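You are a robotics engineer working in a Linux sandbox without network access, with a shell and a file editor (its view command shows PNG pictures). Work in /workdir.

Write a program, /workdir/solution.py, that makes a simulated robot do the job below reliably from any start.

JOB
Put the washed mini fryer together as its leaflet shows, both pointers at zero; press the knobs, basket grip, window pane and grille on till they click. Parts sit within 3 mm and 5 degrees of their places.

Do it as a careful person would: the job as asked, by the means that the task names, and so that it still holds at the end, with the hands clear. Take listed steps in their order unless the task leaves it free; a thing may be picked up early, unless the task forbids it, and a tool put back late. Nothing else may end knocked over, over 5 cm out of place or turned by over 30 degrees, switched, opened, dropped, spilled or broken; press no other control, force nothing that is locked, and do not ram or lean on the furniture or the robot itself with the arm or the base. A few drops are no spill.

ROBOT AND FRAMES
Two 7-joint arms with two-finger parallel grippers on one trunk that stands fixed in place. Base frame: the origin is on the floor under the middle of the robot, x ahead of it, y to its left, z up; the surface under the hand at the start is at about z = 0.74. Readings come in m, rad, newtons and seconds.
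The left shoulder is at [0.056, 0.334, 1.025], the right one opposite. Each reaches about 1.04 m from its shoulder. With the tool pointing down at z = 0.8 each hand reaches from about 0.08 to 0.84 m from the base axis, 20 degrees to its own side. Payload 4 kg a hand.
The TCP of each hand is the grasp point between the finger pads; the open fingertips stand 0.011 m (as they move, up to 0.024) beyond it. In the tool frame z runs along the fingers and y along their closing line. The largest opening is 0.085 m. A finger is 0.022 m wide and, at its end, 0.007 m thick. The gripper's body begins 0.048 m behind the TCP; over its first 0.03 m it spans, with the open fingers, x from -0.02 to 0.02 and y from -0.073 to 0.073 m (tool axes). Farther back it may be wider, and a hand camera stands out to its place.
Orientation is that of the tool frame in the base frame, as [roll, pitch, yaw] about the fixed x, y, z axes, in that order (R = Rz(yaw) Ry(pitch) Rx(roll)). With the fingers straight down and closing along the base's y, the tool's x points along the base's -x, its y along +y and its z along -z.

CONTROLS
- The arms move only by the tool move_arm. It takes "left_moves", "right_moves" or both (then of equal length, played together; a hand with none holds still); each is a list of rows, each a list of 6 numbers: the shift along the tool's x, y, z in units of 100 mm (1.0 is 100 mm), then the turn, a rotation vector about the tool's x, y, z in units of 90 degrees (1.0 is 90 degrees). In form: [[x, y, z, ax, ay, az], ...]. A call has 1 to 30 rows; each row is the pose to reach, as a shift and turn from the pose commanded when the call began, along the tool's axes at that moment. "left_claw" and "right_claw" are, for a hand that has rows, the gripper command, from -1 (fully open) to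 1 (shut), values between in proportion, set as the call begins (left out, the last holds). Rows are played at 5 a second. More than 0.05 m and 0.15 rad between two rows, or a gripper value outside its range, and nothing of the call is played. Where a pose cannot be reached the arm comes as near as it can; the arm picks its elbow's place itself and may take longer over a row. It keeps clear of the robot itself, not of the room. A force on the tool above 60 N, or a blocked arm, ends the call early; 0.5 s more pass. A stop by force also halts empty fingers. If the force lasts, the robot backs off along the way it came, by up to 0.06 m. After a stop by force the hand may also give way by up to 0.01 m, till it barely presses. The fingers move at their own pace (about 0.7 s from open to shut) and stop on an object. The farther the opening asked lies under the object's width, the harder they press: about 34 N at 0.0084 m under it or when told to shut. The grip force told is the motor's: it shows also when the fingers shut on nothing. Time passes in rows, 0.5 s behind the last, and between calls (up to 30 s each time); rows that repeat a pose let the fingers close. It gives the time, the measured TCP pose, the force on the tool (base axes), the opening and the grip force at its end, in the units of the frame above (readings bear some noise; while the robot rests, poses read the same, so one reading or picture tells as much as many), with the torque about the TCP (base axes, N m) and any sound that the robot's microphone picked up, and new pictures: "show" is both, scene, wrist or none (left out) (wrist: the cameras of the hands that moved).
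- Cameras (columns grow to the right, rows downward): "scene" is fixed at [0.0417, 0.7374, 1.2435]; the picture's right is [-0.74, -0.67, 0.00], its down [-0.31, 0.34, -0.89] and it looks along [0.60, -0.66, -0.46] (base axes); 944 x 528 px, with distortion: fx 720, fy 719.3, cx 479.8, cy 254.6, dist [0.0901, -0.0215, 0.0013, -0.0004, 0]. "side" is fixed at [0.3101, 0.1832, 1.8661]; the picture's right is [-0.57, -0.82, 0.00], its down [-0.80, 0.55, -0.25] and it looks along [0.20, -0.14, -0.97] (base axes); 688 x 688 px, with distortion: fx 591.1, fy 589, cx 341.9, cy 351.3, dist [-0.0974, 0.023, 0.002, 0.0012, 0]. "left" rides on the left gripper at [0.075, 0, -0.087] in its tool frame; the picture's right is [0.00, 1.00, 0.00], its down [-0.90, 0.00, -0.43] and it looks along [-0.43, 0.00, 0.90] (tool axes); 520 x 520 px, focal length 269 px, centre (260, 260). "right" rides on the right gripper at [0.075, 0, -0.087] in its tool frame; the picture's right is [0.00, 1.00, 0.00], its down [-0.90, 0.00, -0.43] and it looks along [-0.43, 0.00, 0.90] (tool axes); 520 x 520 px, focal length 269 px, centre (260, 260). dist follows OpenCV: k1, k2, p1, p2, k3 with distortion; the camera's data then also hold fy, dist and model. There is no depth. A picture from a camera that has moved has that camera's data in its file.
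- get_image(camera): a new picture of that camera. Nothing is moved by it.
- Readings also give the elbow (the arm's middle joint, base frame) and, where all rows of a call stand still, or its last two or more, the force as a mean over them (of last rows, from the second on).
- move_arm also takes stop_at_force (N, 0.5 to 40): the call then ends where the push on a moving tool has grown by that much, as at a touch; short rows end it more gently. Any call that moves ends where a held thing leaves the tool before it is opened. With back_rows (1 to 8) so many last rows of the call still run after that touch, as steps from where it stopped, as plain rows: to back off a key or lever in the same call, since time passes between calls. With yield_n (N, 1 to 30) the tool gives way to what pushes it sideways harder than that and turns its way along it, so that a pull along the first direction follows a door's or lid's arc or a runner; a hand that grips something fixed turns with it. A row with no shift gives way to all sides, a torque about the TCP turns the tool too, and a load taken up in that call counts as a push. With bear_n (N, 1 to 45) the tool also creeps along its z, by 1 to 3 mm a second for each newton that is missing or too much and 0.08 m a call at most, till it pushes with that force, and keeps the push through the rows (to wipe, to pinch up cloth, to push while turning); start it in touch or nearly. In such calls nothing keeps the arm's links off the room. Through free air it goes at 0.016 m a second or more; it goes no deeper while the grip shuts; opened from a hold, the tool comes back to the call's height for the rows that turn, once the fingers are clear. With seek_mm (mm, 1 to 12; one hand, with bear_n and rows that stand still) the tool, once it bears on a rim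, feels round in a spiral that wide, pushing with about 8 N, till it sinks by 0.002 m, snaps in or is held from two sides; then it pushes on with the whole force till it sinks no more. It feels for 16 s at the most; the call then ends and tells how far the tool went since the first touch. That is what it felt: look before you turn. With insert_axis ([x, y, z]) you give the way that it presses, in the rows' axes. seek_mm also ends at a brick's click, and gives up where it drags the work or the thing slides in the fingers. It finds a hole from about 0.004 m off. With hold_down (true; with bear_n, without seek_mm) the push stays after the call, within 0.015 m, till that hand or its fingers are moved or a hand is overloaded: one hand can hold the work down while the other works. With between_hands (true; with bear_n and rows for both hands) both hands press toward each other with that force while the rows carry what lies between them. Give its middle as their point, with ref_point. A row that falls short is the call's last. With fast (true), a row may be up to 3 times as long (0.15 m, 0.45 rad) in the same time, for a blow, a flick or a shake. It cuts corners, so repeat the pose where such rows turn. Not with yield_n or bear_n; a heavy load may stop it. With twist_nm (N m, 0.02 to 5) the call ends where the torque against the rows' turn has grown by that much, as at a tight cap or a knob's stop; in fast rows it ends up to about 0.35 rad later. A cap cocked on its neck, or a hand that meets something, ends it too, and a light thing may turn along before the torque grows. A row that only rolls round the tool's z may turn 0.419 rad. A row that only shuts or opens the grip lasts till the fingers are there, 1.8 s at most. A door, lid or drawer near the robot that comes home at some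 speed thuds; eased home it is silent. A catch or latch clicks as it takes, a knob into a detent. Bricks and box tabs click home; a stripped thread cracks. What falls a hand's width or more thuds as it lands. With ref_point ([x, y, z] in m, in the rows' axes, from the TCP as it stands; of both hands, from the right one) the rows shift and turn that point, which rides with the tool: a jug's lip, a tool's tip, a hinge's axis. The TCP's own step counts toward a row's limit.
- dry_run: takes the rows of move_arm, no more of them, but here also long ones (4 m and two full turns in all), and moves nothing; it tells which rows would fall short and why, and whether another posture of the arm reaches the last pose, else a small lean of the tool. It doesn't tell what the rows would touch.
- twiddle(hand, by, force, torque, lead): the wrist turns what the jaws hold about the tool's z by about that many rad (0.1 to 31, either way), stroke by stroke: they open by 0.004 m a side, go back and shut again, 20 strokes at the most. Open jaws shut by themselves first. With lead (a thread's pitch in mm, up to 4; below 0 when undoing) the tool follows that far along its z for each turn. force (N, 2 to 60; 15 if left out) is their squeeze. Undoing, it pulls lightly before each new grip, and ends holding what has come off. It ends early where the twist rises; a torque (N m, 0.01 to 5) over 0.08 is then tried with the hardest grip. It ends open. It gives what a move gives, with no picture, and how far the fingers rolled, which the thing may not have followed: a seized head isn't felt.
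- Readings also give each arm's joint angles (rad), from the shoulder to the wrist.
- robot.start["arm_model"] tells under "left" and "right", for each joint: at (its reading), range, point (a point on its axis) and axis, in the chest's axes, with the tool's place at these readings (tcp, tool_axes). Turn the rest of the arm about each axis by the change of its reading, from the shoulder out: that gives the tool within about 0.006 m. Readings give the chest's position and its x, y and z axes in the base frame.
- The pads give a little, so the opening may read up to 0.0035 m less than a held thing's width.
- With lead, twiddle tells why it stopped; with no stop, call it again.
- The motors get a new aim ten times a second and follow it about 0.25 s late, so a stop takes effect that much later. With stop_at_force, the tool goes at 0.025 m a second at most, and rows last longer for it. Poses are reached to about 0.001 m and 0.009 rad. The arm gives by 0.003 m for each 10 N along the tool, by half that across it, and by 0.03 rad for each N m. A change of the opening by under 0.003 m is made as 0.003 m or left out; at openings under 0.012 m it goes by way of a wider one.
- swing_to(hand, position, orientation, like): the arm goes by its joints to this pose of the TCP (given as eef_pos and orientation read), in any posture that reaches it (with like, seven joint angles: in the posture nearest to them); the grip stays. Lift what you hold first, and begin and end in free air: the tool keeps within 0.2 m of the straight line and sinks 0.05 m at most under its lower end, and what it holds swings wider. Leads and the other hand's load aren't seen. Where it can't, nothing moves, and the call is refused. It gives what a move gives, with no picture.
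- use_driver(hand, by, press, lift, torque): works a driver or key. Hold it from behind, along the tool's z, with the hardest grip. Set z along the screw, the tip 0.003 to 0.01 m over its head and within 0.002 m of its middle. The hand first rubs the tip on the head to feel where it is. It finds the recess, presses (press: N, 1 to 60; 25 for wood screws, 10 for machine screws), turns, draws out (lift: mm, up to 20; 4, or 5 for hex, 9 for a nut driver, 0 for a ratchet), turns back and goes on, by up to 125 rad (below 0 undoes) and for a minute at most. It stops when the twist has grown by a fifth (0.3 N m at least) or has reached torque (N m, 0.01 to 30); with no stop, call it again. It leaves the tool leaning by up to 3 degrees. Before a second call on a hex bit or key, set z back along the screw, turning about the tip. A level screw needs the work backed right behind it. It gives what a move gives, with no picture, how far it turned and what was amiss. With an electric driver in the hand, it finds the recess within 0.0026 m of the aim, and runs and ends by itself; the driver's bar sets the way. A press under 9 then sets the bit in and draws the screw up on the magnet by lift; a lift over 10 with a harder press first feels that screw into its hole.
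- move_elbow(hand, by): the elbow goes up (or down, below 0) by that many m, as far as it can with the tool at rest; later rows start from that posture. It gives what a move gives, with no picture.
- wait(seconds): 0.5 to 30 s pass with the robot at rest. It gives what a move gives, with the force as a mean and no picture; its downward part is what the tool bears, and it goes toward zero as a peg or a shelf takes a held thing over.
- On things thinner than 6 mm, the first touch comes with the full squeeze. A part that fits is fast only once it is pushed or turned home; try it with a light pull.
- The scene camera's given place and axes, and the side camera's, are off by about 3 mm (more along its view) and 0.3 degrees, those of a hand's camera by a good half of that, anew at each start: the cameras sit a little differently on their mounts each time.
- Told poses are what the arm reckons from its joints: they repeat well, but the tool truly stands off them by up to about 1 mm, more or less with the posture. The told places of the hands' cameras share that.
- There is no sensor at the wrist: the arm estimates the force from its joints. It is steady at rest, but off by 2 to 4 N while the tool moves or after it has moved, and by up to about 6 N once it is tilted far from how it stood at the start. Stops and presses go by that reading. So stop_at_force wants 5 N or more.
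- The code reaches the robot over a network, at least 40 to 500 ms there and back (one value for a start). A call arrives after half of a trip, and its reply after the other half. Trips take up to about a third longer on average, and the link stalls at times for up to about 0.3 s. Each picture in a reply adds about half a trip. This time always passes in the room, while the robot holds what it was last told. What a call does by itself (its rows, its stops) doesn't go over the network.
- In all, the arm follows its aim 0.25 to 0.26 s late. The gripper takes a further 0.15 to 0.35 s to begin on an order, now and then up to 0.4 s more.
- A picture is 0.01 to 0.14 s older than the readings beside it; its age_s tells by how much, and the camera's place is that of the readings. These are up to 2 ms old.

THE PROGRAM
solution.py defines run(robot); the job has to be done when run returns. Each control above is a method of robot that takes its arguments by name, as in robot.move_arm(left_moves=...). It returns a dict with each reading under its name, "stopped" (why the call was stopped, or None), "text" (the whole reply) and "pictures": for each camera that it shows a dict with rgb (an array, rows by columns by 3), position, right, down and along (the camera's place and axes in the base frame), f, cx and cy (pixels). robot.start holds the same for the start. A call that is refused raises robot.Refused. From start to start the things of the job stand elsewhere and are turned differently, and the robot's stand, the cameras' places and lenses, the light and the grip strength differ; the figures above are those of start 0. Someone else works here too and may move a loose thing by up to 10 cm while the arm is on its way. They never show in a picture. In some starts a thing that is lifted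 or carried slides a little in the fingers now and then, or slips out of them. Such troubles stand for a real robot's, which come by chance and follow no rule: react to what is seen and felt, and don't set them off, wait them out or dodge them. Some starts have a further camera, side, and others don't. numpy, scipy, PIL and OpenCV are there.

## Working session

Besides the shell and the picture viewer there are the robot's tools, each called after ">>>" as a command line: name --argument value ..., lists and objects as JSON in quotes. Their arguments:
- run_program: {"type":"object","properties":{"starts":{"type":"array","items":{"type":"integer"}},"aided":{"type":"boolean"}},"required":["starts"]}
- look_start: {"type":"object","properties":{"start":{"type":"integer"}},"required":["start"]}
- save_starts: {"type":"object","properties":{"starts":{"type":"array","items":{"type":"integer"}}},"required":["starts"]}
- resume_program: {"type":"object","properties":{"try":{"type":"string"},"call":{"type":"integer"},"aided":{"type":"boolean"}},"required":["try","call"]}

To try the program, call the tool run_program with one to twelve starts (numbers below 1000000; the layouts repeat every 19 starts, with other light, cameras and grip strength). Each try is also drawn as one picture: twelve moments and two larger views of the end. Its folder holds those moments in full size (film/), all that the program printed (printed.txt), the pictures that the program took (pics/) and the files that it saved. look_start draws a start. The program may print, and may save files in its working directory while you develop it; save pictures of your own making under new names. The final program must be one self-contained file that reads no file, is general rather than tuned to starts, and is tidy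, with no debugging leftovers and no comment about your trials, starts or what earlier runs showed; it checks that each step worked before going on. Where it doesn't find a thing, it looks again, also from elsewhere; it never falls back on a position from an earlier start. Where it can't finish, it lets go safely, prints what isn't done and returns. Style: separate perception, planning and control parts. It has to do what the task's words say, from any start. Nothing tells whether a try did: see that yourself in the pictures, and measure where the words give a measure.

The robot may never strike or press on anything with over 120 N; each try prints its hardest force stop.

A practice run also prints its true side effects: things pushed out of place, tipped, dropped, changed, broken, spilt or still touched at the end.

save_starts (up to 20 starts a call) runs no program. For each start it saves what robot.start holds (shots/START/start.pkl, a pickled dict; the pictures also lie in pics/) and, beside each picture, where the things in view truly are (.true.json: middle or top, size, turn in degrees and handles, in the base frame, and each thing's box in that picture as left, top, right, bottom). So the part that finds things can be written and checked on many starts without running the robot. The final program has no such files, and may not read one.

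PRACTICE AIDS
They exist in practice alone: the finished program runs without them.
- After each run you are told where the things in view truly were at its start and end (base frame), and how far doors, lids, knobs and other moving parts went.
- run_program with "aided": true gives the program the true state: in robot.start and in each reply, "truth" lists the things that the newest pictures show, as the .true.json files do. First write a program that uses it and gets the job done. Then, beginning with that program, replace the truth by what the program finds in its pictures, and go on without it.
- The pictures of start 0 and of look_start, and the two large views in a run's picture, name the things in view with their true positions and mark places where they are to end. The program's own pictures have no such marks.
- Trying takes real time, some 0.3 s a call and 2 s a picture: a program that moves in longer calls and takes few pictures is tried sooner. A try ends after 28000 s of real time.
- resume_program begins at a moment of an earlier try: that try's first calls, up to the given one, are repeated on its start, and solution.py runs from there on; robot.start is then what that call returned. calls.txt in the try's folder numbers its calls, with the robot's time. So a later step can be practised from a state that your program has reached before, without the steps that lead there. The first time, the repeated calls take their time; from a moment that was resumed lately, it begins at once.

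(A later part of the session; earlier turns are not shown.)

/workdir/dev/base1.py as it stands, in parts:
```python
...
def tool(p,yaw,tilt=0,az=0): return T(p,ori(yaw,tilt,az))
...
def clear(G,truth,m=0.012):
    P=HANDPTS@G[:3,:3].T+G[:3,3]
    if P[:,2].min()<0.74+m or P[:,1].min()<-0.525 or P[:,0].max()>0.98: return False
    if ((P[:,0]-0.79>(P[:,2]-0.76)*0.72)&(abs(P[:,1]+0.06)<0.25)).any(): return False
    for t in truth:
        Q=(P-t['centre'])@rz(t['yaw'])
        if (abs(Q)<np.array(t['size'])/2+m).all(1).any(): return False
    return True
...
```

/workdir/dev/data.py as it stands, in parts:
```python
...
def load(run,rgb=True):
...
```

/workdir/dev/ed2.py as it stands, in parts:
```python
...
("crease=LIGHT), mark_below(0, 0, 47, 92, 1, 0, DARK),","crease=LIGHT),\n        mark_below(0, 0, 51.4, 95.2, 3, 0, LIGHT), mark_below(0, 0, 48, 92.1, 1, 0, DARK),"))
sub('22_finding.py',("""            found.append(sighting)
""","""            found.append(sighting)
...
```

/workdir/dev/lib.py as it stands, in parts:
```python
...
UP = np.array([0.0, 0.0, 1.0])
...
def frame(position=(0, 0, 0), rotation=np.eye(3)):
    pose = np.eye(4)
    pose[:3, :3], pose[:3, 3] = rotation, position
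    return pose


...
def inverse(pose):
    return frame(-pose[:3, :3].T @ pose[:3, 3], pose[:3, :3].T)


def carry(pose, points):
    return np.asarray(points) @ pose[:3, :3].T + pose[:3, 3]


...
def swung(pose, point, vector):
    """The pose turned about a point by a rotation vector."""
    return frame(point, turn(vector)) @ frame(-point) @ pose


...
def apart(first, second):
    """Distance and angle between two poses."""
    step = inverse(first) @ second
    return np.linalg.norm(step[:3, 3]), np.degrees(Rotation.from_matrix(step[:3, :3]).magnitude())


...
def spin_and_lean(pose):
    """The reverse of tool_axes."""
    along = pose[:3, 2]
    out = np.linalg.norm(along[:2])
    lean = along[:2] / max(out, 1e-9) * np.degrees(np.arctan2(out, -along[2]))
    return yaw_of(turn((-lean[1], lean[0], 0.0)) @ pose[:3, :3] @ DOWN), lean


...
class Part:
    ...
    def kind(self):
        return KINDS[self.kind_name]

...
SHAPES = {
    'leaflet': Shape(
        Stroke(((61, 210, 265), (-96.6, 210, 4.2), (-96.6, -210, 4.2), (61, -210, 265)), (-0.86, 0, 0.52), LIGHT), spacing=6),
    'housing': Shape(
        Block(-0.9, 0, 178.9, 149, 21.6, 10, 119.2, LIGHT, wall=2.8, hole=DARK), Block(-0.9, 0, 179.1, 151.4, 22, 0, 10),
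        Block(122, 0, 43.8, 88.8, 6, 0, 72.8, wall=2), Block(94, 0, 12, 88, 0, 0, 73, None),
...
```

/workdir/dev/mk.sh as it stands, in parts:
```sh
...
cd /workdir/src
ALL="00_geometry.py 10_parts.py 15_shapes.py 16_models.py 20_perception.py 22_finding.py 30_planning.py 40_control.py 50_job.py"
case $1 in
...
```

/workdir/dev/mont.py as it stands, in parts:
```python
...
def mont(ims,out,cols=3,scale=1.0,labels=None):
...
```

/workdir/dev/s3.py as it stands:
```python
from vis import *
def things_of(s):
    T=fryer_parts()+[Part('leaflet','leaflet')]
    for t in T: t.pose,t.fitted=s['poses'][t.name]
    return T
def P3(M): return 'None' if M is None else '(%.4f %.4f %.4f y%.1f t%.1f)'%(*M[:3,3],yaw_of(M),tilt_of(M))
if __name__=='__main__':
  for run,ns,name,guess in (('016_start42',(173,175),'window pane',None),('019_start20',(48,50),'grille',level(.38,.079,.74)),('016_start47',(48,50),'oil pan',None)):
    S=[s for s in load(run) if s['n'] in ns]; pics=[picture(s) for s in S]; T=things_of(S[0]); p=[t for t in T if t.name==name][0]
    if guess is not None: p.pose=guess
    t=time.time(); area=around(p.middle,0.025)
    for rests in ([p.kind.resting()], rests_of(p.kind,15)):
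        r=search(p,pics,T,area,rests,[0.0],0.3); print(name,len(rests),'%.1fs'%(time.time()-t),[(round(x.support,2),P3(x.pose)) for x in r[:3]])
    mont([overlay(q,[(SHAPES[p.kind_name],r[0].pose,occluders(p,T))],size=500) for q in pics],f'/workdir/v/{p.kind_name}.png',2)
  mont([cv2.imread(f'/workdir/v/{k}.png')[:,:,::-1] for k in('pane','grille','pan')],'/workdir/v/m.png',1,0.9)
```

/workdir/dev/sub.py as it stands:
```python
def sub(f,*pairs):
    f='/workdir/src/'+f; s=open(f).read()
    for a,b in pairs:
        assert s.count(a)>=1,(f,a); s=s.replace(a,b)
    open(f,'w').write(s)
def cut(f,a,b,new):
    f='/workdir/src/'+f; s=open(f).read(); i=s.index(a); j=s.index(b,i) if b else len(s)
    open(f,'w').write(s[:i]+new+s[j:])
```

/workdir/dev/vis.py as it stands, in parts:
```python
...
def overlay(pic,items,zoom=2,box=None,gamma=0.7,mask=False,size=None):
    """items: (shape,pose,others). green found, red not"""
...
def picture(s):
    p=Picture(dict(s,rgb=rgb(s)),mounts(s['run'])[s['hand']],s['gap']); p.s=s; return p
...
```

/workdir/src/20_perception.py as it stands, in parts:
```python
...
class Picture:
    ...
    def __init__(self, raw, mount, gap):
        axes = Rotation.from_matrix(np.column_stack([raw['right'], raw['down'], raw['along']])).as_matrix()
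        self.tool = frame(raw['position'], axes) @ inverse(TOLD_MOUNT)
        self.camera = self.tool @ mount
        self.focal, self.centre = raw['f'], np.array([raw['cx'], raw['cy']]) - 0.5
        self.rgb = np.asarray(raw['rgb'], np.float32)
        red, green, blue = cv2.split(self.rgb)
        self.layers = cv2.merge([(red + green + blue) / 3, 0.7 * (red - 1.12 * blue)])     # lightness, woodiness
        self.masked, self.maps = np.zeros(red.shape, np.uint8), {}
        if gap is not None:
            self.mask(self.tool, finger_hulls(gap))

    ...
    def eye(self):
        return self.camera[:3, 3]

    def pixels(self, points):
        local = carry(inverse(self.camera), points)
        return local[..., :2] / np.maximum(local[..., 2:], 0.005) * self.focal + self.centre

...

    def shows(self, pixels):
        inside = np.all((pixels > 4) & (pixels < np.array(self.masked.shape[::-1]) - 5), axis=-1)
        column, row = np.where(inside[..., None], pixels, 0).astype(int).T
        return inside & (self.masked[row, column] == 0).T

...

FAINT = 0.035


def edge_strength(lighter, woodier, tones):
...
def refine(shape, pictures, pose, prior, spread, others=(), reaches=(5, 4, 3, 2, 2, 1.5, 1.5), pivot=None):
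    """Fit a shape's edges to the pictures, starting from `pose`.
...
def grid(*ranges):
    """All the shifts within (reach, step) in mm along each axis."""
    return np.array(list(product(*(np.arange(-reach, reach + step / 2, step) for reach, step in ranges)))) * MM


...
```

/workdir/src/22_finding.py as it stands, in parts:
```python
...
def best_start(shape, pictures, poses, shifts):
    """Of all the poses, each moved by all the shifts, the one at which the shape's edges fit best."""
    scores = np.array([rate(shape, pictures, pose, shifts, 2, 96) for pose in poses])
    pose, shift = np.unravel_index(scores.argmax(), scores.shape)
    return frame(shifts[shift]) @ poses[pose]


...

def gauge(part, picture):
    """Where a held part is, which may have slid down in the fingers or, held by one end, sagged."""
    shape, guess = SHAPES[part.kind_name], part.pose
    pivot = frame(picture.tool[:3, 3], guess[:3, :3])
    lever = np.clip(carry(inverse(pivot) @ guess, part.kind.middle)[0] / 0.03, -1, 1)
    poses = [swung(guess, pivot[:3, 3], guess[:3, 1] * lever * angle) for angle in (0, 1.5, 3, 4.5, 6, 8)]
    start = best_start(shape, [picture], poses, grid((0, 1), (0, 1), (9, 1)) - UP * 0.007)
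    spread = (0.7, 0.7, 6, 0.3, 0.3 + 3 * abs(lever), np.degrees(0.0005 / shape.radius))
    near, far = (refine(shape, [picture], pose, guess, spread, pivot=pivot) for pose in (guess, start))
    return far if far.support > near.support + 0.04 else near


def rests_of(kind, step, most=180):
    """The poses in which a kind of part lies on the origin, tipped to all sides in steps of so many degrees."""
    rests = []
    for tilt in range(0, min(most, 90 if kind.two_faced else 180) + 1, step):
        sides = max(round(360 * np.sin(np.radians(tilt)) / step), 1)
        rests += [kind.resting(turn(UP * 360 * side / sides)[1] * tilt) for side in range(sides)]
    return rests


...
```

```bash
cd /workdir; awk '/^===== grille/{f=1} f' runs/022_start73/log.txt | cut -c1-190 | sed -n '28,100p' | grep -v "travel<"
```

```text
269 PIC r take<bring<fit
    follow take grille 0.92 seen 1.00 [0.5 0.7 0.3] a0.1
270 671 shift<take<bring  r [0.8061, -0.3837, 0.7836] n3 F[-0.9, -0.2, 0.9] g68.4/0 E-0.34/0.01  
271 673 lower<take<bring {'stop_at_force': 7} r [0.8075, -0.383, 0.7671] n6 F[-1.0, 0.3, 0.0] g68.4/0 E-0.34/0.01  
272 676 grip<take<bring  r [0.8075, -0.3829, 0.7675] n1 F[-0.6, -0.3, 0.0] g52.1/30 E-0.34/0.01  
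273 677 rise<convey<insert  r [0.8069, -0.383, 0.7925] n3 F[-0.3, -1.0, -1.1] g52.1/30 E-0.34/0.01  
274 682 convey<insert<bring  r [0.6437, -0.0428, 0.9332] n19 F[-1.9, 0.8, -0.7] g52.1/29 E-0.15/0.01  
275 PIC r check_hold<insert<bring
  GAUGE 0.70 d[ 0.1 -0.7 -1.8] a1.0 
    follow check_host cover 0.90 seen 0.34 [ 0.6 -0.6  0. ] a0.1
276 686 insert<bring<fit  r [0.6443, -0.0448, 0.9254] n3 F[-1.5, 0.4, 0.0] g52.1/30 E-0.15/0.01  
277 688 lower<insert<bring {'stop_at_force': 7} r [0.6442, -0.0448, 0.922] n6 F[-0.9, -1.2, 0.2] g52.1/30 E-0.15/0.01 STOP  4 (right hand): touch; the commanded pose now lies on the row's li
278 689 lower<insert<bring {'stop_at_force': 7} r [0.6443, -0.0445, 0.9212] n5 F[-1.2, 0.3, -0.1] g52.1/30 E-0.15/0.01 STOP  3 (right hand): touch; the commanded pose now lies on the row's l
279 PIC r check_hold<insert<bring
  GAUGE 0.52 d[-0.1 -1.3 -1. ] a0.7 
280 693 bear<insert<bring {'bear_n': 8} r [0.6446, -0.0446, 0.9182] n5 F[-2.0, -1.7, 6.8] g52.1/30 E-0.15/0.01  
281 705 bear<insert<bring {'bear_n': 8, 'seek_mm': 3} r [0.6406, -0.0459, 0.914] n5 F[1.5, -0.7, 1.4] g52.1/29 E-0.15/0.01 STOP  5 (right hand): it sank and bears again, or is held from two 
282 706 shift<insert<bring  r [0.6438, -0.0448, 0.9365] n3 F[-0.2, 0.4, -1.7] g52.1/29 E-0.15/0.01  
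283 708 shift<insert<bring  r [0.6437, -0.0446, 0.9326] n3 F[-0.8, -0.8, -0.2] g52.1/29 E-0.15/0.01  
284 PIC r check_hold<insert<bring
  GAUGE 0.71 d[ 0.  -0.9 -1.3] a0.8 
    follow check_host cover 0.89 seen 0.33 [-2.9 -3.5 -0.1] a0.2
285 712 insert<bring<fit  r [0.641, -0.0484, 0.9255] n3 F[-0.7, -2.5, -1.8] g52.1/29 E-0.15/0.01  
286 714 lower<insert<bring {'stop_at_force': 7} r [0.6412, -0.0488, 0.9175] n6 F[-0.7, -0.2, -1.0] g52.1/29 E-0.15/0.01 STOP  5 (right hand): touch; the commanded pose now lies on the row's 
287 715 lower<insert<bring {'stop_at_force': 7} r [0.6409, -0.0484, 0.9178] n4 F[0.3, -0.7, 0.0] g52.1/29 E-0.15/0.01 STOP  3 (right hand): touch; the commanded pose now lies on the row's li
288 PIC r check_hold<insert<bring
  GAUGE 0.53 d[-0.1 -1.4 -0.5] a0.8 
289 719 bear<insert<bring {'bear_n': 8} r [0.6409, -0.0486, 0.9177] n5 F[-2.2, -1.8, 8.6] g52.1/30 E-0.15/0.01  
290 724 bear<insert<bring {'bear_n': 8, 'seek_mm': 3} r [0.6406, -0.045, 0.9135] n5 F[-1.7, -1.3, 0.5] g52.1/30 E-0.15/0.01 STOP  5 (right hand): it sank and bears again, or is held from two
291 726 shift<insert<bring  r [0.6407, -0.0483, 0.9361] n3 F[-0.2, -0.4, -1.6] g52.1/30 E-0.15/0.01  
292 728 shift<insert<bring  r [0.6413, -0.0485, 0.9323] n3 F[-0.4, -0.2, 0.3] g52.1/29 E-0.15/0.01  
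293 PIC r check_hold<insert<bring
  GAUGE 0.67 d[-0.1 -0.7 -0.4] a0.7 
    follow check_host cover 0.88 seen 0.34 [-0.2  0.1 -0.2] a0.1
294 731 insert<bring<fit  r [0.6413, -0.0482, 0.9254] n3 F[-1.0, -1.0, -0.2] g52.1/30 E-0.15/0.01  
295 732 lower<insert<bring {'stop_at_force': 7} r [0.6415, -0.0483, 0.9169] n6 F[-0.7, -0.9, 0.7] g52.1/29 E-0.15/0.01 STOP  5 (right hand): touch; the commanded pose now lies on the row's l
296 734 lower<insert<bring {'stop_at_force': 7} r [0.6415, -0.0478, 0.9169] n4 F[-0.4, -0.4, 0.5] g52.1/30 E-0.15/0.01 STOP  3 (right hand): touch; the commanded pose now lies on the row's l
297 PIC r check_hold<insert<bring
  GAUGE 0.58 d[-0.1 -1.6 -0.5] a1.2 
298 737 bear<insert<bring {'bear_n': 8} r [0.6415, -0.0478, 0.9168] n5 F[-2.5, -1.5, 8.3] g52.1/30 E-0.15/0.01  
299 754 bear<insert<bring {'bear_n': 8, 'seek_mm': 3} r [0.6437, -0.0452, 0.9122] n5 F[0.6, 1.7, 7.4] g52.1/30 E-0.15/0.01  
300 756 bear<push_home<insert {'bear_n': 22.5} r [0.644, -0.0449, 0.9107] n5 F[-3.5, 0.4, 21.0] g52.1/30 E-0.15/0.01  HEARD snap
301 758 bear<push_home<insert {'bear_n': 5} r [0.6441, -0.0449, 0.9107] n5 F[0.5, 2.2, 5.2] g52.1/30 E-0.15/0.01  
302 760 grip<release<insert  r [0.644, -0.0449, 0.9106] n1 F[-0.2, -0.7, -1.2] g58.7/0 E-0.15/0.01  
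303 762 rise<release<insert  r [0.6425, -0.0473, 0.9612] n4 F[-0.8, -0.3, -0.1] g58.7/0 E-0.15/0.01  
305 PIC r look_at<inspect<locate
    follow measure grille 0.93 seen 1.00 [1.8 1.9 0.1] a0.2
    follow measure grille 0.94 seen 1.00 [-0.9  0.   1. ] a5.0
  MEASURE grille (0.6439 -0.0508 0.8837 y-0.0 t0.2) 
    follow check_host cover 0.84 seen 0.64 [1.5 2.  0. ] a0.0
  SEATED True [ 0.3 -0.1  0.2] a0.2
===== basket grip cpu 143 wall 1510
307 PIC r look_at<inspect_alone<locate_fryer
    follow inspect_alone cover 0.85 seen 0.63 [-0.2 -0.1  0.6] a0.1
309 PIC r look_at<inspect<trim
    follow measure basket grip 0.89 seen 1.00 [-0.7  0.1  0.1] a0.0
    follow measure basket grip 0.86 seen 1.00 [ 0.2 -0.9  1. ] a3.2
  MEASURE basket grip (0.4407 -0.0520 0.8718 y-0.1 t0.3) 
===== housing cpu 144 wall 1520
END cpu 144 wall 1524
```

```bash
cd /workdir; cat > dev/w3.py <<'E'
import glob,re,collections,numpy as np
R=collections.defaultdict(list)
for f in sorted(glob.glob('/workdir/runs/02[02]*/log.txt')+glob.glob('/workdir/runs/019*/log.txt')):
    part=None
    for l in open(f):
        if l.startswith('====='): part=l.split(' cpu')[0][6:]
        m=re.match(r'\s*GAUGE ([\d.]+) d\[(.*?)\] a([\d.]+)',l)
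        if m and 'slid' not in l: R[part].append([float(m[1]),*map(float,m[2].split()),float(m[3])])
for p,v in R.items():
    v=np.array(v); print('%-22s n%d'%(p,len(v)),'mean',v.mean(0).round(2),'sd',v.std(0).round(2))
E
python3 dev/w3.py; for s in 70 71 72 73; do grep -h "SEARCH basket r1" runs/022_start$s/log.txt | head -2 | cut -c1-200; done; grep -h -B3 "push_home" runs/02[02]*/log.txt | head -0; for f in runs/02[02]*/log.txt; do awk '/^===== grille/{f=1} f && /lower<insert|bear</{printf "%s:%s ", substr($3,1,10), $0 ~ /snap/ ? "S":""; match($0,/\[0\.[0-9]+, -?[0-9.]+, [0-9.]+\]/); s=substr($0,RSTART,RLENGTH); n=split(s,a,", "); printf "%s  ", a[3]} END{print ""}' $f; done | cut -c1-250
```

```text
heating unit           n11 mean [ 0.82  0.33  0.21 -0.05  0.37] sd [0.05 0.37 0.54 0.47 0.14]
timer knob             n11 mean [ 0.87 -0.36  0.16 -0.5   0.74] sd [0.02 0.45 0.29 0.65 0.35]
basket                 n11 mean [ 0.79  0.02  0.21 -0.54  0.38] sd [0.04 0.36 0.4  0.55 0.17]
temperature knob       n12 mean [ 0.9  -0.08  0.29 -0.38  0.82] sd [0.04 0.23 0.37 0.87 0.61]
basket grip            n10 mean [ 0.94  0.1   0.09 -0.31  0.69] sd [0.03 0.17 0.13 0.72 0.29]
cover                  n7 mean [ 0.89  0.1  -0.29  0.01  0.21] sd [0.01 0.08 0.2  0.26 0.06]
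window pane            n10 mean [ 0.91  0.   -0.02  0.01  0.24] sd [0.02 0.04 0.32 0.41 0.09]
grease filter pad      n9 mean [ 0.82  0.01  0.01 -0.23  0.26] sd [0.05 0.32 0.26 0.6  0.19]
charcoal filter pad    n7 mean [ 0.81 -0.06 -0.59  0.01  0.31] sd [0.08 0.25 0.6  0.72 0.12]
grille                 n12 mean [ 0.68 -0.08 -0.45 -0.7   0.61] sd [0.1  0.08 0.79 0.49 0.44]
  SEARCH basket r1 h1 cpu46 0.85(0.5517 0.3369 0.7399 y-3.2 t0.1)
  SEARCH basket r1 h1 cpu103 0.85(0.4581 0.3422 0.7399 y-3.2 t0.0) 0.65(0.5068 0.3389 0.7401 y176.8 t0.0)
  SEARCH basket r1 h1 cpu31 0.87(0.4791 0.3385 0.7399 y1.3 t0.1)
  SEARCH basket r1 h1 cpu82 0.90(0.5193 0.2992 0.7399 y1.9 t0.0) 0.75(0.5689 0.3002 0.7402 y-178.1 t0.0)
  SEARCH basket r1 h1 cpu33 0.82(0.5350 0.3562 0.7398 y6.6 t0.0)
  SEARCH basket r1 h1 cpu81 0.82(0.4545 0.3706 0.7401 y6.6 t0.0) 0.60(0.5034 0.3763 0.7401 y-173.4 t0.0)
  SEARCH basket r1 h1 cpu42 0.81(0.4445 0.3306 0.7393 y12.8 t0.2)





lower<inse: 0.9111]  lower<inse: 0.9109]  bear<push_: 0.9106]  bear<push_:S 0.909]  bear<push_: 0.9092]  
bear<drag<: 0.7674]  bear<drag<: 0.7628]  lower<inse: 0.9088]  bear<push_: 0.9085]  bear<push_:S 0.9075]  bear<push_: 0.9075]  

bear<drag<: 0.7766]  bear<drag<: 0.7851]  
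lower<inse: 0.9116]  lower<inse: 0.9111]  bear<push_: 0.9101]  bear<push_:S 0.9053]  bear<push_: 0.9053]  


lower<inse: 0.9099]  lower<inse: 0.9097]  bear<push_:S 0.9083]  bear<push_: 0.9083]  
lower<inse: 0.9113]  bear<push_: 0.9108]  bear<push_:S 0.9094]  bear<push_: 0.9095]  
lower<inse: 0.922]  lower<inse: 0.9212]  bear<inser: 0.9182]  bear<inser: 0.914]  lower<inse: 0.9175]  lower<inse: 0.9178]  bear<inser: 0.9177]  bear<inser: 0.9135]  lower<inse: 0.9169]  lower<inse: 0.9169]  bear<inser: 0.9168]  bear<inser: 0.9122]  
lower<inse: 0.9109]  lower<inse: 0.9109]  bear<push_: 0.9101]  bear<push_:S 0.9085]  bear<push_: 0.9086]  
```

```bash
cd /workdir/dev; cat > w4.py <<'E'
from s3 import *
ims=[]
for run in ('022_start73','022_start71','022_start74','022_start68'):
    s=[s for s in load(run) if s['part']=='grille' and 'check_hold' in s['why']][0]
    p=picture(s); T=things_of(s); g=[t for t in T if t.name=='grille'][0]; g.pose=p.tool@inverse(s['hold'][2][0])
    r=gauge(g,p); r2=refine(SHAPES['grille'],[p],r.pose,r.pose,(3,3,3,3,3,3))
    print(run,round(r.support,2),np.round((r.pose-g.pose)[:3,3]*1e3,1),round(r2.support,2),np.round((r2.pose-g.pose)[:3,3]*1e3,1),apart(r2.pose,g.pose)[1],spin_and_lean(p.tool))
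    ims.append(overlay(p,[(SHAPES['grille'],r2.pose,())],size=700))
mont(ims,'/workdir/v/m.png',4)
E
python3 w4.py && echo ok
```

```text
022_start73 0.7 [ 0.1 -0.7 -1.8] 0.71 [ 0.4 -0.9 -2. ] 2.2518998967672355 (np.float64(-89.60897554770723), array([  4.19511194, -12.0049115 ]))
022_start71 0.73 [-0.1  0.3 -0.6] 0.73 [-0.2  0.3 -0.6] 0.6632477316878318 (np.float64(-90.22538870747934), array([0.09400745, 0.15718393]))
022_start74 0.75 [-0.2 -0.4 -1. ] 0.75 [-0.2 -0.4 -1. ] 0.09148123066790902 (np.float64(-89.96303357306465), array([3.66746771, 0.16850163]))
022_start68 0.58 [-0.1  1.1 -0.2] 0.67 [-0.1  0.1 -1.2] 3.11281151353106 (np.float64(-90.21505582123356), array([ 0.12032685, -5.87764666]))
ok
```

View /workdir/v/m.png

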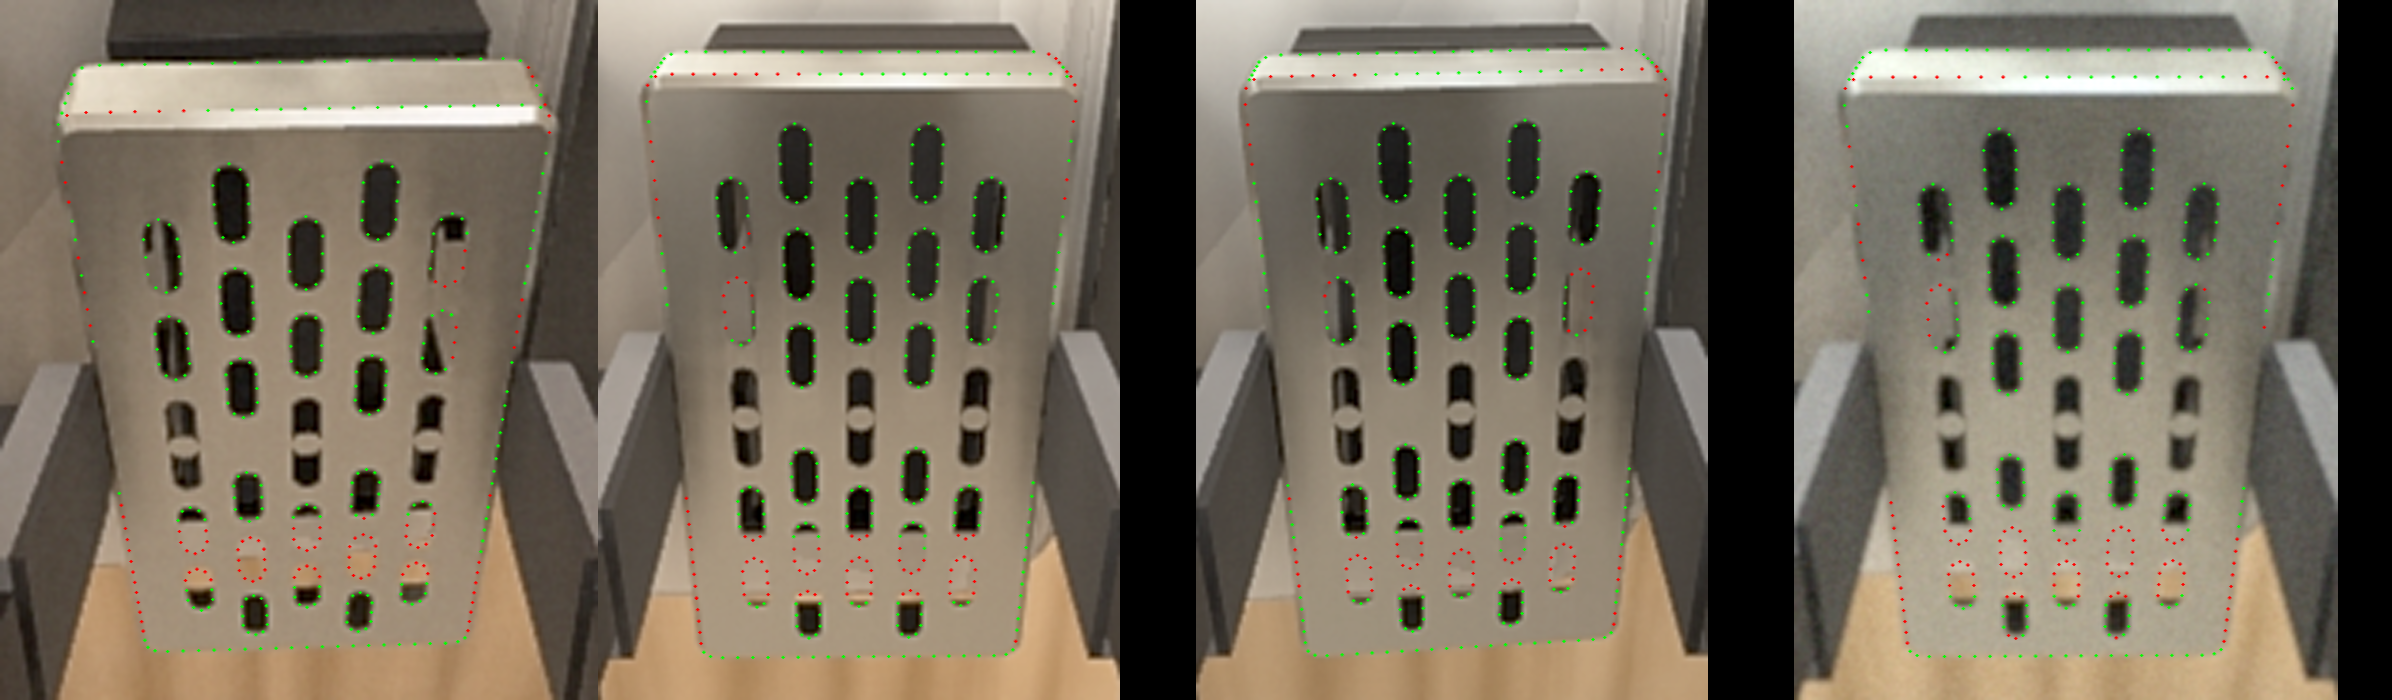

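```bash
cd /workdir; for f in runs/01[2-9]*/log.txt runs/02*/log.txt; do awk -v r=$(basename $(dirname $f)) '/^=====/{p=$2" "$3} /left the tool/{match($0,/\[0\.[0-9]+, -?[0-9.]+, [0-9.]+\]/); print r,p,$3,substr($0,RSTART,RLENGTH)}' $f; done | awk '{print}' | cut -c1-110 | head -50
```

```text
012_start27 timer knob convey<insert<bring [0.72, 0.0975, 0.9163]
012_start30 oil pan convey<insert<bring [0.562, 0.1439, 0.9879]
014_start31 basket cpu lower<insert<bring [0.4828, -0.0494, 0.9067]
014_start31 grease filter convey<insert<bring [0.6443, -0.0489, 0.9312]
014_start34 basket cpu convey<insert<bring [0.468, 0.1735, 0.952]
016_start41 timer knob convey<insert<bring [0.7403, 0.0807, 0.9303]
016_start42 window pane convey<insert<bring [0.6118, -0.1914, 0.9552]
016_start45 timer knob convey<insert<bring [0.6998, 0.1051, 0.9198]
016_start46 basket cpu convey<insert<bring [0.4339, 0.2065, 0.9184]
016_start47 oil pan convey<insert<bring [0.5135, 0.2234, 0.9758]
020_start51 heating unit convey<insert<bring [0.6839, -0.2426, 0.9754]
020_start54 basket cpu convey<insert<bring [0.4447, 0.1858, 0.9166]
020_start54 window pane convey<insert<bring [0.549, -0.2242, 0.9262]
022_start68 cover cpu rise<convey<insert [0.5342, -0.4005, 0.8273]
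022_start68 grille cpu rise<convey<insert [0.7737, -0.4049, 0.7901]
022_start69 grease filter convey<insert<bring [0.583, 0.2002, 0.8016]
022_start70 grease filter rise<convey<insert [0.6488, -0.0515, 0.9292]
022_start72 basket cpu convey<insert<bring [0.4267, 0.2514, 0.8765]
022_start75 heating unit rise<convey<insert [0.5993, -0.2404, 0.8962]
022_start75 grease filter convey<insert<bring [0.6453, -0.0493, 0.9341]
```

```bash
cd /workdir; cat > dev/w5.py <<'E'
import glob,re,collections,numpy as np
R=collections.defaultdict(list)
for f in sorted(glob.glob('/workdir/runs/02[0-9]*/log.txt')+glob.glob('/workdir/runs/01[69]*/log.txt')):
    part=None
    for l in open(f):
        if l.startswith('====='): part=l.split(' cpu')[0][6:]
        m=re.match(r'\s*SEATED (\w+) \[(.*?)\] a([\d.]+)',l)
        if m:
            v=[*map(float,m[2].split()),float(m[3])]
            if np.linalg.norm(v[:3])<12: R[part].append(v)
for p,v in R.items():
    v=np.array(v); print('%-22s n%d'%(p,len(v)),'mean',v.mean(0).round(1),'sd',v.std(0).round(1),'max',abs(v).max(0).round(1))
E
python3 dev/w5.py
```

```text
oil pan                n23 mean [-0.1  0.5 -0.2  0.2] sd [0.5 0.6 0.3 0.1] max [1.1 1.4 0.6 0.4]
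heating unit           n20 mean [ 0.9  0.2 -0.1  0.2] sd [0.6 0.7 0.4 0.1] max [2.  1.3 0.7 0.4]
temperature knob       n19 mean [ 0.6 -0.1  0.1  0.5] sd [0.5 0.1 0.3 0.4] max [1.3 0.2 0.6 1.7]
timer knob             n17 mean [0.5 0.  0.1 0.9] sd [0.5 0.1 0.3 0.9] max [1.3 0.2 0.7 3.7]
basket                 n17 mean [ 1.  -0.3 -0.5  0.2] sd [0.6 0.7 0.3 0.1] max [3.  1.3 1.  0.5]
basket grip            n17 mean [ 0.4 -0.7  1.9  0.8] sd [0.2 0.4 3.7 1.5] max [ 0.7  2.  11.8  4.9]
cover                  n14 mean [0.1 0.5 0.3 0.2] sd [0.5 0.4 0.2 0.1] max [1.1 1.1 0.7 0.5]
window pane            n13 mean [ 0.1 -0.1 -0.1  0.2] sd [0.3 0.3 0.2 0.2] max [0.4 0.4 0.4 0.7]
grease filter pad      n13 mean [-0.2 -0.3  0.1  2.8] sd [1.7 0.4 2.4 6.4] max [ 5.8  0.7  8.3 24.1]
charcoal filter pad    n11 mean [ 0.5 -0.4  0.5  0.4] sd [0.7 0.6 1.3 0.2] max [1.1 1.2 4.4 0.9]
grille                 n10 mean [ 0.  -0.   0.1  0.1] sd [0.2 0.1 0.2 0.1] max [0.3 0.2 0.3 0.3]
```

```bash
cd /workdir; for s in 68 75; do awk '/^===== timer/{f=1} /^===== basket cpu/{f=0} f' runs/022_start$s/log.txt | cut -c1-170 | grep -v "travel<" | tail -22; done; grep -l "SEATED True \[.* 1[01]\.[0-9]\]" runs/0[12]*/log.txt; grep -h -B8 "SEATED True \[.* 1[01]\.[0-9]\]" runs/02*/log.txt | cut -c1-150
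```

```text
181 462 shift<take<bring  l [0.7154, 0.0787, 0.7913] n3 F[0.6, 2.6, -1.1] g42.3/0 E0.16/0.07  
182 464 lower<take<bring {'stop_at_force': 7} l [0.7153, 0.0779, 0.7675] n7 F[0.9, 2.7, -1.8] g42.3/0 E0.15/0.07  
183 466 grip<take<bring  l [0.7157, 0.0783, 0.768] n1 F[0.8, 2.6, -1.9] g25.2/40 E0.15/0.07  
184 467 rise<convey<insert  l [0.7155, 0.0788, 0.7937] n3 F[1.6, 1.8, -2.1] g25.2/39 E0.16/0.07  
185 470 convey<insert<bring  l [0.7125, -0.0168, 0.9585] n11 F[1.3, 3.1, -2.3] g25.2/39 E0.15/0.04  
186 PIC l check_hold<insert<bring
  GAUGE 0.85 d[0.2 0.1 0.1] a1.0 
    follow check_host heating unit 0.71 seen 0.73 [ 1.8 -1.4 -0.4] a0.2
187 473 insert<bring<fit  l [0.7146, -0.0171, 0.9503] n3 F[1.2, 2.5, -3.1] g25.2/38 E0.14/0.04  
188 475 lower<insert<bring {'stop_at_force': 7} l [0.7151, -0.0167, 0.9432] n6 F[0.0, 3.0, -2.5] g25.2/39 E0.14/0.04 STOP  6 (left hand): touch; the commanded pose now li
189 477 lower<insert<bring {'stop_at_force': 7} l [0.7155, -0.0167, 0.9433] n4 F[0.3, 2.8, -1.9] g25.2/39 E0.14/0.04 STOP  4 (left hand): touch; the commanded pose now li
190 PIC l check_hold<insert<bring
  GAUGE 0.82 d[0.1 0.2 0.2] a1.2 
191 480 bear<insert<bring {'bear_n': 8} l [0.7152, -0.0167, 0.9363] n5 F[-2.5, 3.2, 5.8] g25.2/39 E0.14/0.05  HEARD snap
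192 482 grip<release<insert  l [0.7145, -0.0165, 0.9362] n1 F[0.6, 1.0, -2.1] g32.1/0 E0.14/0.04  
193 484 rise<release<insert  l [0.7162, -0.017, 0.9837] n4 F[0.7, 1.8, -3.6] g32.1/0 E0.15/0.04  
196 PIC r look_at<inspect<locate
    follow measure timer knob 0.90 seen 1.00 [-0.7  0.9  0. ] a2.1
    follow measure timer knob 0.91 seen 1.00 [-0.1 -0.1  0.1] a1.8
  MEASURE timer knob (0.7179 -0.0223 0.9075 y2.1 t0.2) 
    follow check_host heating unit 0.80 seen 1.00 [-1.1  1.8  0.4] a0.6
  SEATED True [ 0.1 -0.  -0.3] a2.7
    follow take timer knob 0.96 seen 1.00 [0.3 0.4 0. ] a0.5
117 282 shift<take<bring  l [0.7227, 0.1241, 0.7916] n3 F[1.1, 0.2, 0.8] g42.5/0 E0.24/0.01  
118 284 lower<take<bring {'stop_at_force': 7} l [0.7226, 0.1241, 0.7677] n7 F[-0.2, -0.3, 0.9] g42.5/0 E0.24/0.01  
119 286 grip<take<bring  l [0.7227, 0.124, 0.768] n1 F[-0.3, -0.4, 0.9] g25.9/33 E0.24/0.01  
120 288 rise<convey<insert  l [0.7225, 0.1241, 0.7927] n3 F[1.2, -1.1, 0.2] g25.9/33 E0.24/0.01  
121 291 convey<insert<bring  l [0.7103, -0.0232, 0.9575] n12 F[0.9, -0.1, 0.0] g25.5/33 E0.13/0.01  
122 PIC l check_hold<insert<bring
  GAUGE 0.76 d[ 0.5 -0.2  1.4] a4.7 NOTE slid
    follow check_host heating unit 0.77 seen 0.62 [-0.2 -0.8  0. ] a0.3
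123 294 insert<bring<fit  l [0.7111, -0.0216, 0.9494] n3 F[1.8, 1.3, 0.1] g25.5/33 E0.14/0.01  
124 296 lower<insert<bring {'stop_at_force': 7} l [0.7122, -0.0218, 0.9392] n6 F[0.6, -0.7, 2.0] g25.5/33 E0.14/0.01 STOP  6 (left hand): touch; the commanded pose now li
125 297 lower<insert<bring {'stop_at_force': 7} l [0.7119, -0.0221, 0.9384] n3 F[0.7, 0.3, 8.5] g25.5/32 E0.14/0.01  
126 299 bear<push_home<insert {'bear_n': 22.5} l [0.7125, -0.0218, 0.9364] n5 F[-1.8, 1.8, 20.2] g25.5/33 E0.14/0.01  HEARD snap
127 301 bear<push_home<insert {'bear_n': 5} l [0.7125, -0.0219, 0.9366] n5 F[1.3, -0.5, 6.2] g25.5/33 E0.14/0.01  
128 303 grip<release<insert  l [0.7124, -0.022, 0.9366] n1 F[0.9, -0.6, 0.4] g32.6/0 E0.14/0.01  
129 304 rise<release<insert  l [0.7113, -0.0216, 0.9872] n4 F[1.4, 0.9, -0.3] g32.6/0 E0.14/0.01  
132 PIC r look_at<inspect<locate
    follow measure timer knob 0.94 seen 1.00 [-0.1  0.1  0. ] a3.6
    follow measure timer knob 0.95 seen 1.00 [-0.1 -0.1  0.3] a1.5
  MEASURE timer knob (0.7181 -0.0221 0.9081 y3.7 t0.2) 
    follow check_host heating unit 0.81 seen 1.00 [-0.1  0.3 -0. ] a0.1
  SEATED True [ 0.1 -0.1  0. ] a3.7
```

```bash
cd /workdir/dev; cp -r ../src ../src_v4; cat > w6.py <<'E'
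from s3 import *
import collections
def gauge2(part, picture, t=2.0, lat=1.0):
    shape, guess = SHAPES[part.kind_name], part.pose
    pivot = frame(picture.tool[:3, 3], guess[:3, :3])
    lever = np.clip(carry(inverse(pivot) @ guess, part.kind.middle)[0] / 0.03, -1, 1)
    poses = [swung(guess, pivot[:3, 3], guess[:3, 1] * lever * angle) for angle in (0, 1.5, 3, 4.5, 6, 8)]
    start = best_start(shape, [picture], poses, grid((0, 1), (0, 1), (9, 1)) - UP * 0.007)
    c=abs(picture.tool[:3,1]@guess[:3,:3])
    spread = (lat, lat, 6, 0.3+t*c[0], 0.3 +t*c[1]+ 3 * abs(lever), np.degrees(0.0005 / shape.radius))
    near, far = (refine(shape, [picture], pose, guess, spread, pivot=pivot) for pose in (guess, start))
    return far if far.support > near.support + 0.04 else near
R=collections.defaultdict(list)
def d(r,g):
    m=inverse(g)@r.pose; return [r.support,*(m[:3,3]*1e3),*Rotation.from_matrix(m[:3,:3]).as_rotvec(degrees=True)]
for run in ['022_start%d'%k for k in range(68,76)]:
    for s in load(run):
        if 'check_hold' in s['why'] and len(s['hold'][1])==1:
            p=picture(s); T=things_of(s); g=[t for t in T if t.name==s['hold'][0]][0]; g.pose=p.tool@inverse(s['hold'][2][0])
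            a,b=d(gauge(g,p),g.pose),d(gauge2(g,p),g.pose); R[g.kind_name].append((a,b))
            if b[0]>a[0]+0.04 or np.linalg.norm(b[4:])>2: print(run[-2:],s['n'],g.kind_name,np.round(a,2),np.round(b,2))
np.set_printoptions(suppress=True)
for k,v in R.items():
    v=np.array(v); print(k,len(v),np.median(v[:,0],0).round(2),np.median(v[:,1],0).round(2),v[:,1].std(0).round(1))
E
python3 w6.py
```

```text
68 411 grille [ 0.58 -0.06  1.07 -0.16 -1.4   0.03 -0.04] [ 0.67 -0.07  0.07 -1.25 -3.09  0.1  -0.12]
69 123 basket [ 0.81 -0.09 -2.07 -0.49 -1.   -0.09 -0.25] [ 0.86 -0.57 -3.47 -1.13 -2.13  0.59 -0.14]
69 250 pale pad [ 0.72  0.89  0.04 -1.43 -0.47  0.06  0.45] [ 0.78  0.91 -0.36 -1.49 -1.82  0.32  0.43]
72 149 basket [ 0.75 -5.67 -1.39 -7.91 -0.44  3.56 -0.44] [ 0.76 -5.61 -1.9  -8.2  -0.84  3.69 -0.32]
72 278 dark pad [ 0.62  0.39 -0.45 -0.63  0.01  0.14  0.17] [0.81 1.14 2.19 3.37 2.87 0.12 0.1 ]
73 78 knob [ 0.82 -0.26  0.67  1.13 -0.04  0.05 -1.97] [ 0.84 -0.41  0.67  1.24 -0.74  0.54 -2.24]
73 82 knob [ 0.89 -0.23  0.71  1.13 -0.02  0.02 -1.66] [ 0.9  -0.4   0.83  1.26 -0.37  0.44 -1.97]
73 279 grille [ 0.52 -0.07 -1.34 -0.95  0.58 -0.33  0.3 ] [ 0.9   0.14 -0.08 -2.5   4.85 -0.93  0.52]
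73 288 grille [ 0.53 -0.13 -1.44 -0.49  0.59 -0.05  0.54] [ 0.88  0.08 -0.29 -2.18  4.81 -0.48  0.82]
73 297 grille [ 0.58 -0.08 -1.57 -0.48  0.89  0.14  0.73] [ 0.91  0.01 -0.48 -1.69  4.48  0.05  0.96]
75 122 knob [ 0.76  0.56 -0.18  1.38  0.05 -0.39  4.71] [ 0.77  0.58 -0.18  1.31  0.06 -0.83  4.94]
heater 8 [ 0.77  0.48 -0.13 -0.4  -0.09  0.19 -0.11] [ 0.77  0.48 -0.13 -0.4  -0.1   0.19 -0.11] [0.  0.4 0.6 2.9 0.1 0.2 0.1]
knob 19 [ 0.88 -0.1  -0.   -0.44 -0.    0.11 -0.14] [ 0.88 -0.24 -0.   -0.68 -0.    0.35 -0.16] [0.  0.4 0.4 1.  0.2 0.7 1.6]
basket 10 [ 0.8  -0.    0.05 -0.66 -0.09  0.28 -0.13] [ 0.8  -0.02 -0.08 -0.85 -0.24  0.35 -0.11] [0.  1.7 1.2 2.3 0.6 1.  0.1]
grip 8 [ 0.95  0.02  0.08 -0.31 -0.    0.76  0.  ] [ 0.95  0.02  0.08 -0.3  -0.01  0.8   0.  ] [0.  0.2 0.1 0.8 0.  0.6 0.2]
cover 8 [ 0.9   0.01 -0.16  0.05 -0.17 -0.02 -0.01] [ 0.89  0.01 -0.17  0.06 -0.2  -0.02 -0.01] [0.  0.1 0.2 3.1 0.2 0.1 0.1]
pane 8 [ 0.92 -0.02 -0.15 -0.02 -0.18 -0.   -0.08] [ 0.92 -0.02 -0.17 -0.06 -0.27  0.   -0.08] [0.  0.  0.3 0.5 0.3 0.  0.1]
pale pad 7 [ 0.79 -0.11 -0.16 -0.39 -0.06  0.02  0.03] [ 0.8  -0.12 -0.27 -0.44 -0.13  0.01  0.04] [0.  0.4 0.3 0.6 0.6 0.1 0.2]
dark pad 7 [ 0.84 -0.1  -0.64 -0.04  0.01  0.08  0.09] [ 0.84 -0.1  -0.88 -0.05  0.03  0.1   0.07] [0.  0.5 1.3 1.3 1.2 0.2 0.1]
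grille 10 [ 0.69 -0.07 -0.73 -0.56  0.05 -0.06  0.38] [ 0.74  0.06 -0.33 -1.29  0.08 -0.1   0.49] [0.1 0.1 0.4 0.7 2.6 0.4 0.4]
```

```bash
cd /workdir/dev; python3 - <<'E'
from sub import *
cut('22_finding.py','def gauge(','def rests_of','''def gauge(part, picture):
    """Where a held part is, which may have slid down in the fingers, turned in them or, held by one end, sagged."""
    shape, guess = SHAPES[part.kind_name], part.pose
    pivot = frame(picture.tool[:3, 3], guess[:3, :3])
    lever = np.clip(carry(inverse(pivot) @ guess, part.kind.middle)[0] / 0.03, -1, 1)
    spin = np.degrees(0.001 / shape.radius)
    poses = [swung(guess, pivot[:3, 3], guess[:3, 1] * lever * sag + UP * spin * steps)
             for sag, steps in product((0, 1.5, 3, 4.5, 6, 8), range(-2, 3))]
    start = best_start(shape, [picture], poses, grid((0, 1), (0, 1), (9, 1)) - UP * 0.007)
    tilts = 0.3 + 2 * abs(picture.tool[:3, 1] @ guess[:3, :2]) + (0, 3 * abs(lever))
    near, far = (refine(shape, [picture], pose, guess, (1, 1, 6, *tilts, spin), pivot=pivot) for pose in (guess, start))
    return far if far.support > near.support + 0.04 else near


''')
E
sed -i 's/a,b=d(gauge(g,p),g.pose),d(gauge2(g,p),g.pose)/a,b=d(gauge2(g,p),g.pose),d(gauge(g,p),g.pose)/' w6.py; python3 w6.py | cut -c1-200
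```

```text
68 186 knob [ 0.87 -0.02  0.26  0.19  0.13  1.13 -1.24] [ 0.88 -0.1   0.3   0.24  0.26  1.13 -1.94]
68 190 knob [ 0.83 -0.18  0.38  0.34  0.08  1.1  -1.59] [ 0.84 -0.31  0.45  0.45  0.2   1.2  -2.45]
68 411 grille [ 0.67 -0.07  0.07 -1.25 -3.09  0.1  -0.12] [ 0.67 -0.07  0.07 -1.25 -3.09  0.11 -0.12]
69 97 knob [ 0.86 -0.16  0.57  0.08  0.13  1.06 -1.51] [ 0.86 -0.27  0.65  0.17  0.26  1.13 -2.27]
69 101 knob [ 0.88 -0.24  0.77  0.3   0.12  0.75 -1.52] [ 0.88 -0.34  0.83  0.37  0.25  0.84 -2.28]
69 123 basket [ 0.86 -0.57 -3.47 -1.13 -2.13  0.59 -0.14] [ 0.86 -0.58 -3.43 -1.1  -2.11  0.58 -0.15]
71 75 knob [ 0.87 -0.34  0.77  0.   -0.36  0.35 -1.71] [ 0.87 -0.48  0.87  0.1  -0.17  0.45 -2.73]
72 149 basket [ 0.76 -5.61 -1.9  -8.2  -0.84  3.69 -0.32] [ 0.76 -5.69 -1.77 -8.1  -0.75  3.69 -0.38]
72 278 dark pad [0.81 1.14 2.19 3.37 2.87 0.12 0.1 ] [0.81 1.14 2.19 3.37 2.87 0.12 0.11]
73 78 knob [ 0.84 -0.41  0.67  1.24 -0.74  0.54 -2.24] [ 0.85 -0.71  0.85  1.42 -0.57  0.75 -3.83]
73 82 knob [ 0.9  -0.4   0.83  1.26 -0.37  0.44 -1.97] [ 0.91 -0.61  0.93  1.38 -0.29  0.66 -3.22]
73 279 grille [ 0.9   0.14 -0.08 -2.5   4.85 -0.93  0.52] [ 0.9   0.14 -0.08 -2.5   4.85 -0.93  0.53]
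73 288 grille [ 0.88  0.08 -0.29 -2.18  4.81 -0.48  0.82] [ 0.89  0.09 -0.29 -2.19  4.81 -0.48  0.84]
73 297 grille [ 0.91  0.01 -0.48 -1.69  4.48  0.05  0.96] [ 0.91  0.01 -0.48 -1.69  4.48  0.05  0.97]
74 75 knob [ 0.88 -0.56  1.05  0.64 -0.35  0.5  -1.54] [ 0.89 -0.68  1.1   0.7  -0.26  0.68 -2.49]
75 122 knob [ 0.77  0.58 -0.18  1.31  0.06 -0.83  4.94] [ 0.81  0.58 -0.06  1.24 -0.03 -1.07  7.13]
heater 8 [ 0.77  0.48 -0.13 -0.4  -0.1   0.19 -0.11] [ 0.77  0.48 -0.13 -0.4  -0.11  0.19 -0.12] [0.  0.4 0.6 2.9 0.1 0.2 0.1]
knob 19 [ 0.88 -0.24 -0.   -0.68 -0.    0.35 -0.16] [ 0.89 -0.34 -0.01 -0.68 -0.    0.45 -0.19] [0.  0.4 0.4 1.1 0.2 0.7 2.3]
basket 10 [ 0.8  -0.02 -0.08 -0.85 -0.24  0.35 -0.11] [ 0.8  -0.04 -0.05 -0.81 -0.22  0.37 -0.13] [0.  1.7 1.2 2.3 0.6 1.  0.2]
grip 8 [ 0.95  0.02  0.08 -0.3  -0.01  0.8   0.  ] [ 0.95  0.02  0.08 -0.3  -0.01  0.8   0.  ] [0.  0.2 0.1 0.8 0.  0.6 0.2]
cover 8 [ 0.89  0.01 -0.17  0.06 -0.2  -0.02 -0.01] [ 0.89  0.01 -0.17  0.06 -0.2  -0.02 -0.01] [0.  0.1 0.2 3.1 0.2 0.1 0.1]
pane 8 [ 0.92 -0.02 -0.17 -0.06 -0.27  0.   -0.08] [ 0.92 -0.02 -0.17 -0.06 -0.27  0.   -0.08] [0.  0.  0.3 0.5 0.3 0.  0.1]
pale pad 7 [ 0.8  -0.12 -0.27 -0.44 -0.13  0.01  0.04] [ 0.8  -0.12 -0.27 -0.44 -0.13  0.01  0.04] [0.  0.4 0.3 0.6 0.6 0.1 0.2]
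dark pad 7 [ 0.84 -0.1  -0.88 -0.05  0.03  0.1   0.07] [ 0.84 -0.1  -0.87 -0.04  0.03  0.1   0.07] [0.  0.5 1.3 1.3 1.2 0.2 0.1]
grille 10 [ 0.74  0.06 -0.33 -1.29  0.08 -0.1   0.49] [ 0.74  0.06 -0.33 -1.3   0.08 -0.1   0.5 ] [0.1 0.1 0.4 0.7 2.6 0.4 0.4]
```

```bash
cd /workdir/dev; python3 - <<'E'
from sub import *
cut('22_finding.py','def gauge(','def rests_of','''def gauge(part, picture):
    """Where a held part is, which may have slid down in the fingers, swivelled or, held by one end, sagged."""
    shape, guess = SHAPES[part.kind_name], part.pose
    pivot = frame(picture.tool[:3, 3], guess[:3, :3])
    lever = np.clip(carry(inverse(pivot) @ guess, part.kind.middle)[0] / 0.03, -1, 1)
    poses = [swung(guess, pivot[:3, 3], guess[:3, 1] * lever * angle) for angle in (0, 1.5, 3, 4.5, 6, 8)]
    start = best_start(shape, [picture], poses, grid((0, 1), (0, 1), (9, 1)) - UP * 0.007)
    tilts = 0.3 + 2 * abs(picture.tool[:3, 1] @ guess[:3, :2]) + (0, 3 * abs(lever))
    spread = (0.8, 0.8, 6, *tilts, np.degrees(0.0005 / shape.radius))
    near, far = (refine(shape, [picture], pose, guess, spread, pivot=pivot) for pose in (guess, start))
    return far if far.support > near.support + 0.04 else near


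''')
# --- pictures compared with earlier ones
sub('20_perception.py',('''    def shows(self, pixels):''','''    def mask_unchanged(self, earlier, moved):
        """Mask what looks as in an earlier picture from about the same place; the fryer has since been `moved`."""
        square = grid((100, 200), (100, 200), (0, 1)) + self.eye - UP * 0.25
        now, size = cv2.GaussianBlur(self.rgb, None, 1.0), self.masked.shape[::-1]
        changed = self.masked + earlier.masked == 0
        for shift in (np.eye(4), moved):
            match = cv2.getPerspectiveTransform(*np.float32([earlier.pixels(square), self.pixels(carry(shift, square))]))
            then = cv2.warpPerspective(cv2.GaussianBlur(earlier.rgb, None, 1.0), match, size, borderMode=cv2.BORDER_REPLICATE)
            gain = np.median((now + 1) / (then + 1), axis=(0, 1))
            least, most = cv2.erode(then, None), cv2.dilate(then, None)
            excess = np.maximum(np.minimum(least * gain, GLARE) - now, (now - most * gain) * (most < GLARE)).max(axis=2)
            changed &= excess > 0.06 * (30 + now.mean(axis=2))
        self.changed = cv2.morphologyEx(np.uint8(changed), cv2.MORPH_OPEN, np.ones((2, 2)))
        self.masked[cv2.dilate(self.changed, None, iterations=4) == 0] = 1
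        self.maps.clear()

    def shows(self, pixels):'''),
('FAINT = 0.035\n','FAINT = 0.035\nGLARE = 245             # lighter than this, a picture shows no differences\n'),
("self.masked, self.maps = np.zeros(red.shape, np.uint8), {}","self.masked, self.changed, self.maps = np.zeros(red.shape, np.uint8), None, {}"))
E
cat > w2.py <<'E'
from s3 import *
ims=[]
for run,a,b in (('022_start69',233,257),('022_start70',232,266),('022_start70',234,268),('022_start70',236,270)):
    S={s['n']:s for s in load(run)}; A,B=picture(S[a]),picture(S[b])
    c=lambda n:[s for s in load(run) if s['n']>n][0]['poses']['cover'][0]
    B.mask_unchanged(A,c(b)@inverse(c(a)))
    im=B.rgb.astype(np.uint8); im[B.masked>0]//=3
    ims+= [im,np.dstack([B.changed*255]*3).astype(np.uint8)]
mont(ims,'/workdir/v/m.png',4,0.8)
E
python3 w2.py && echo ok
```

```text
ok
```

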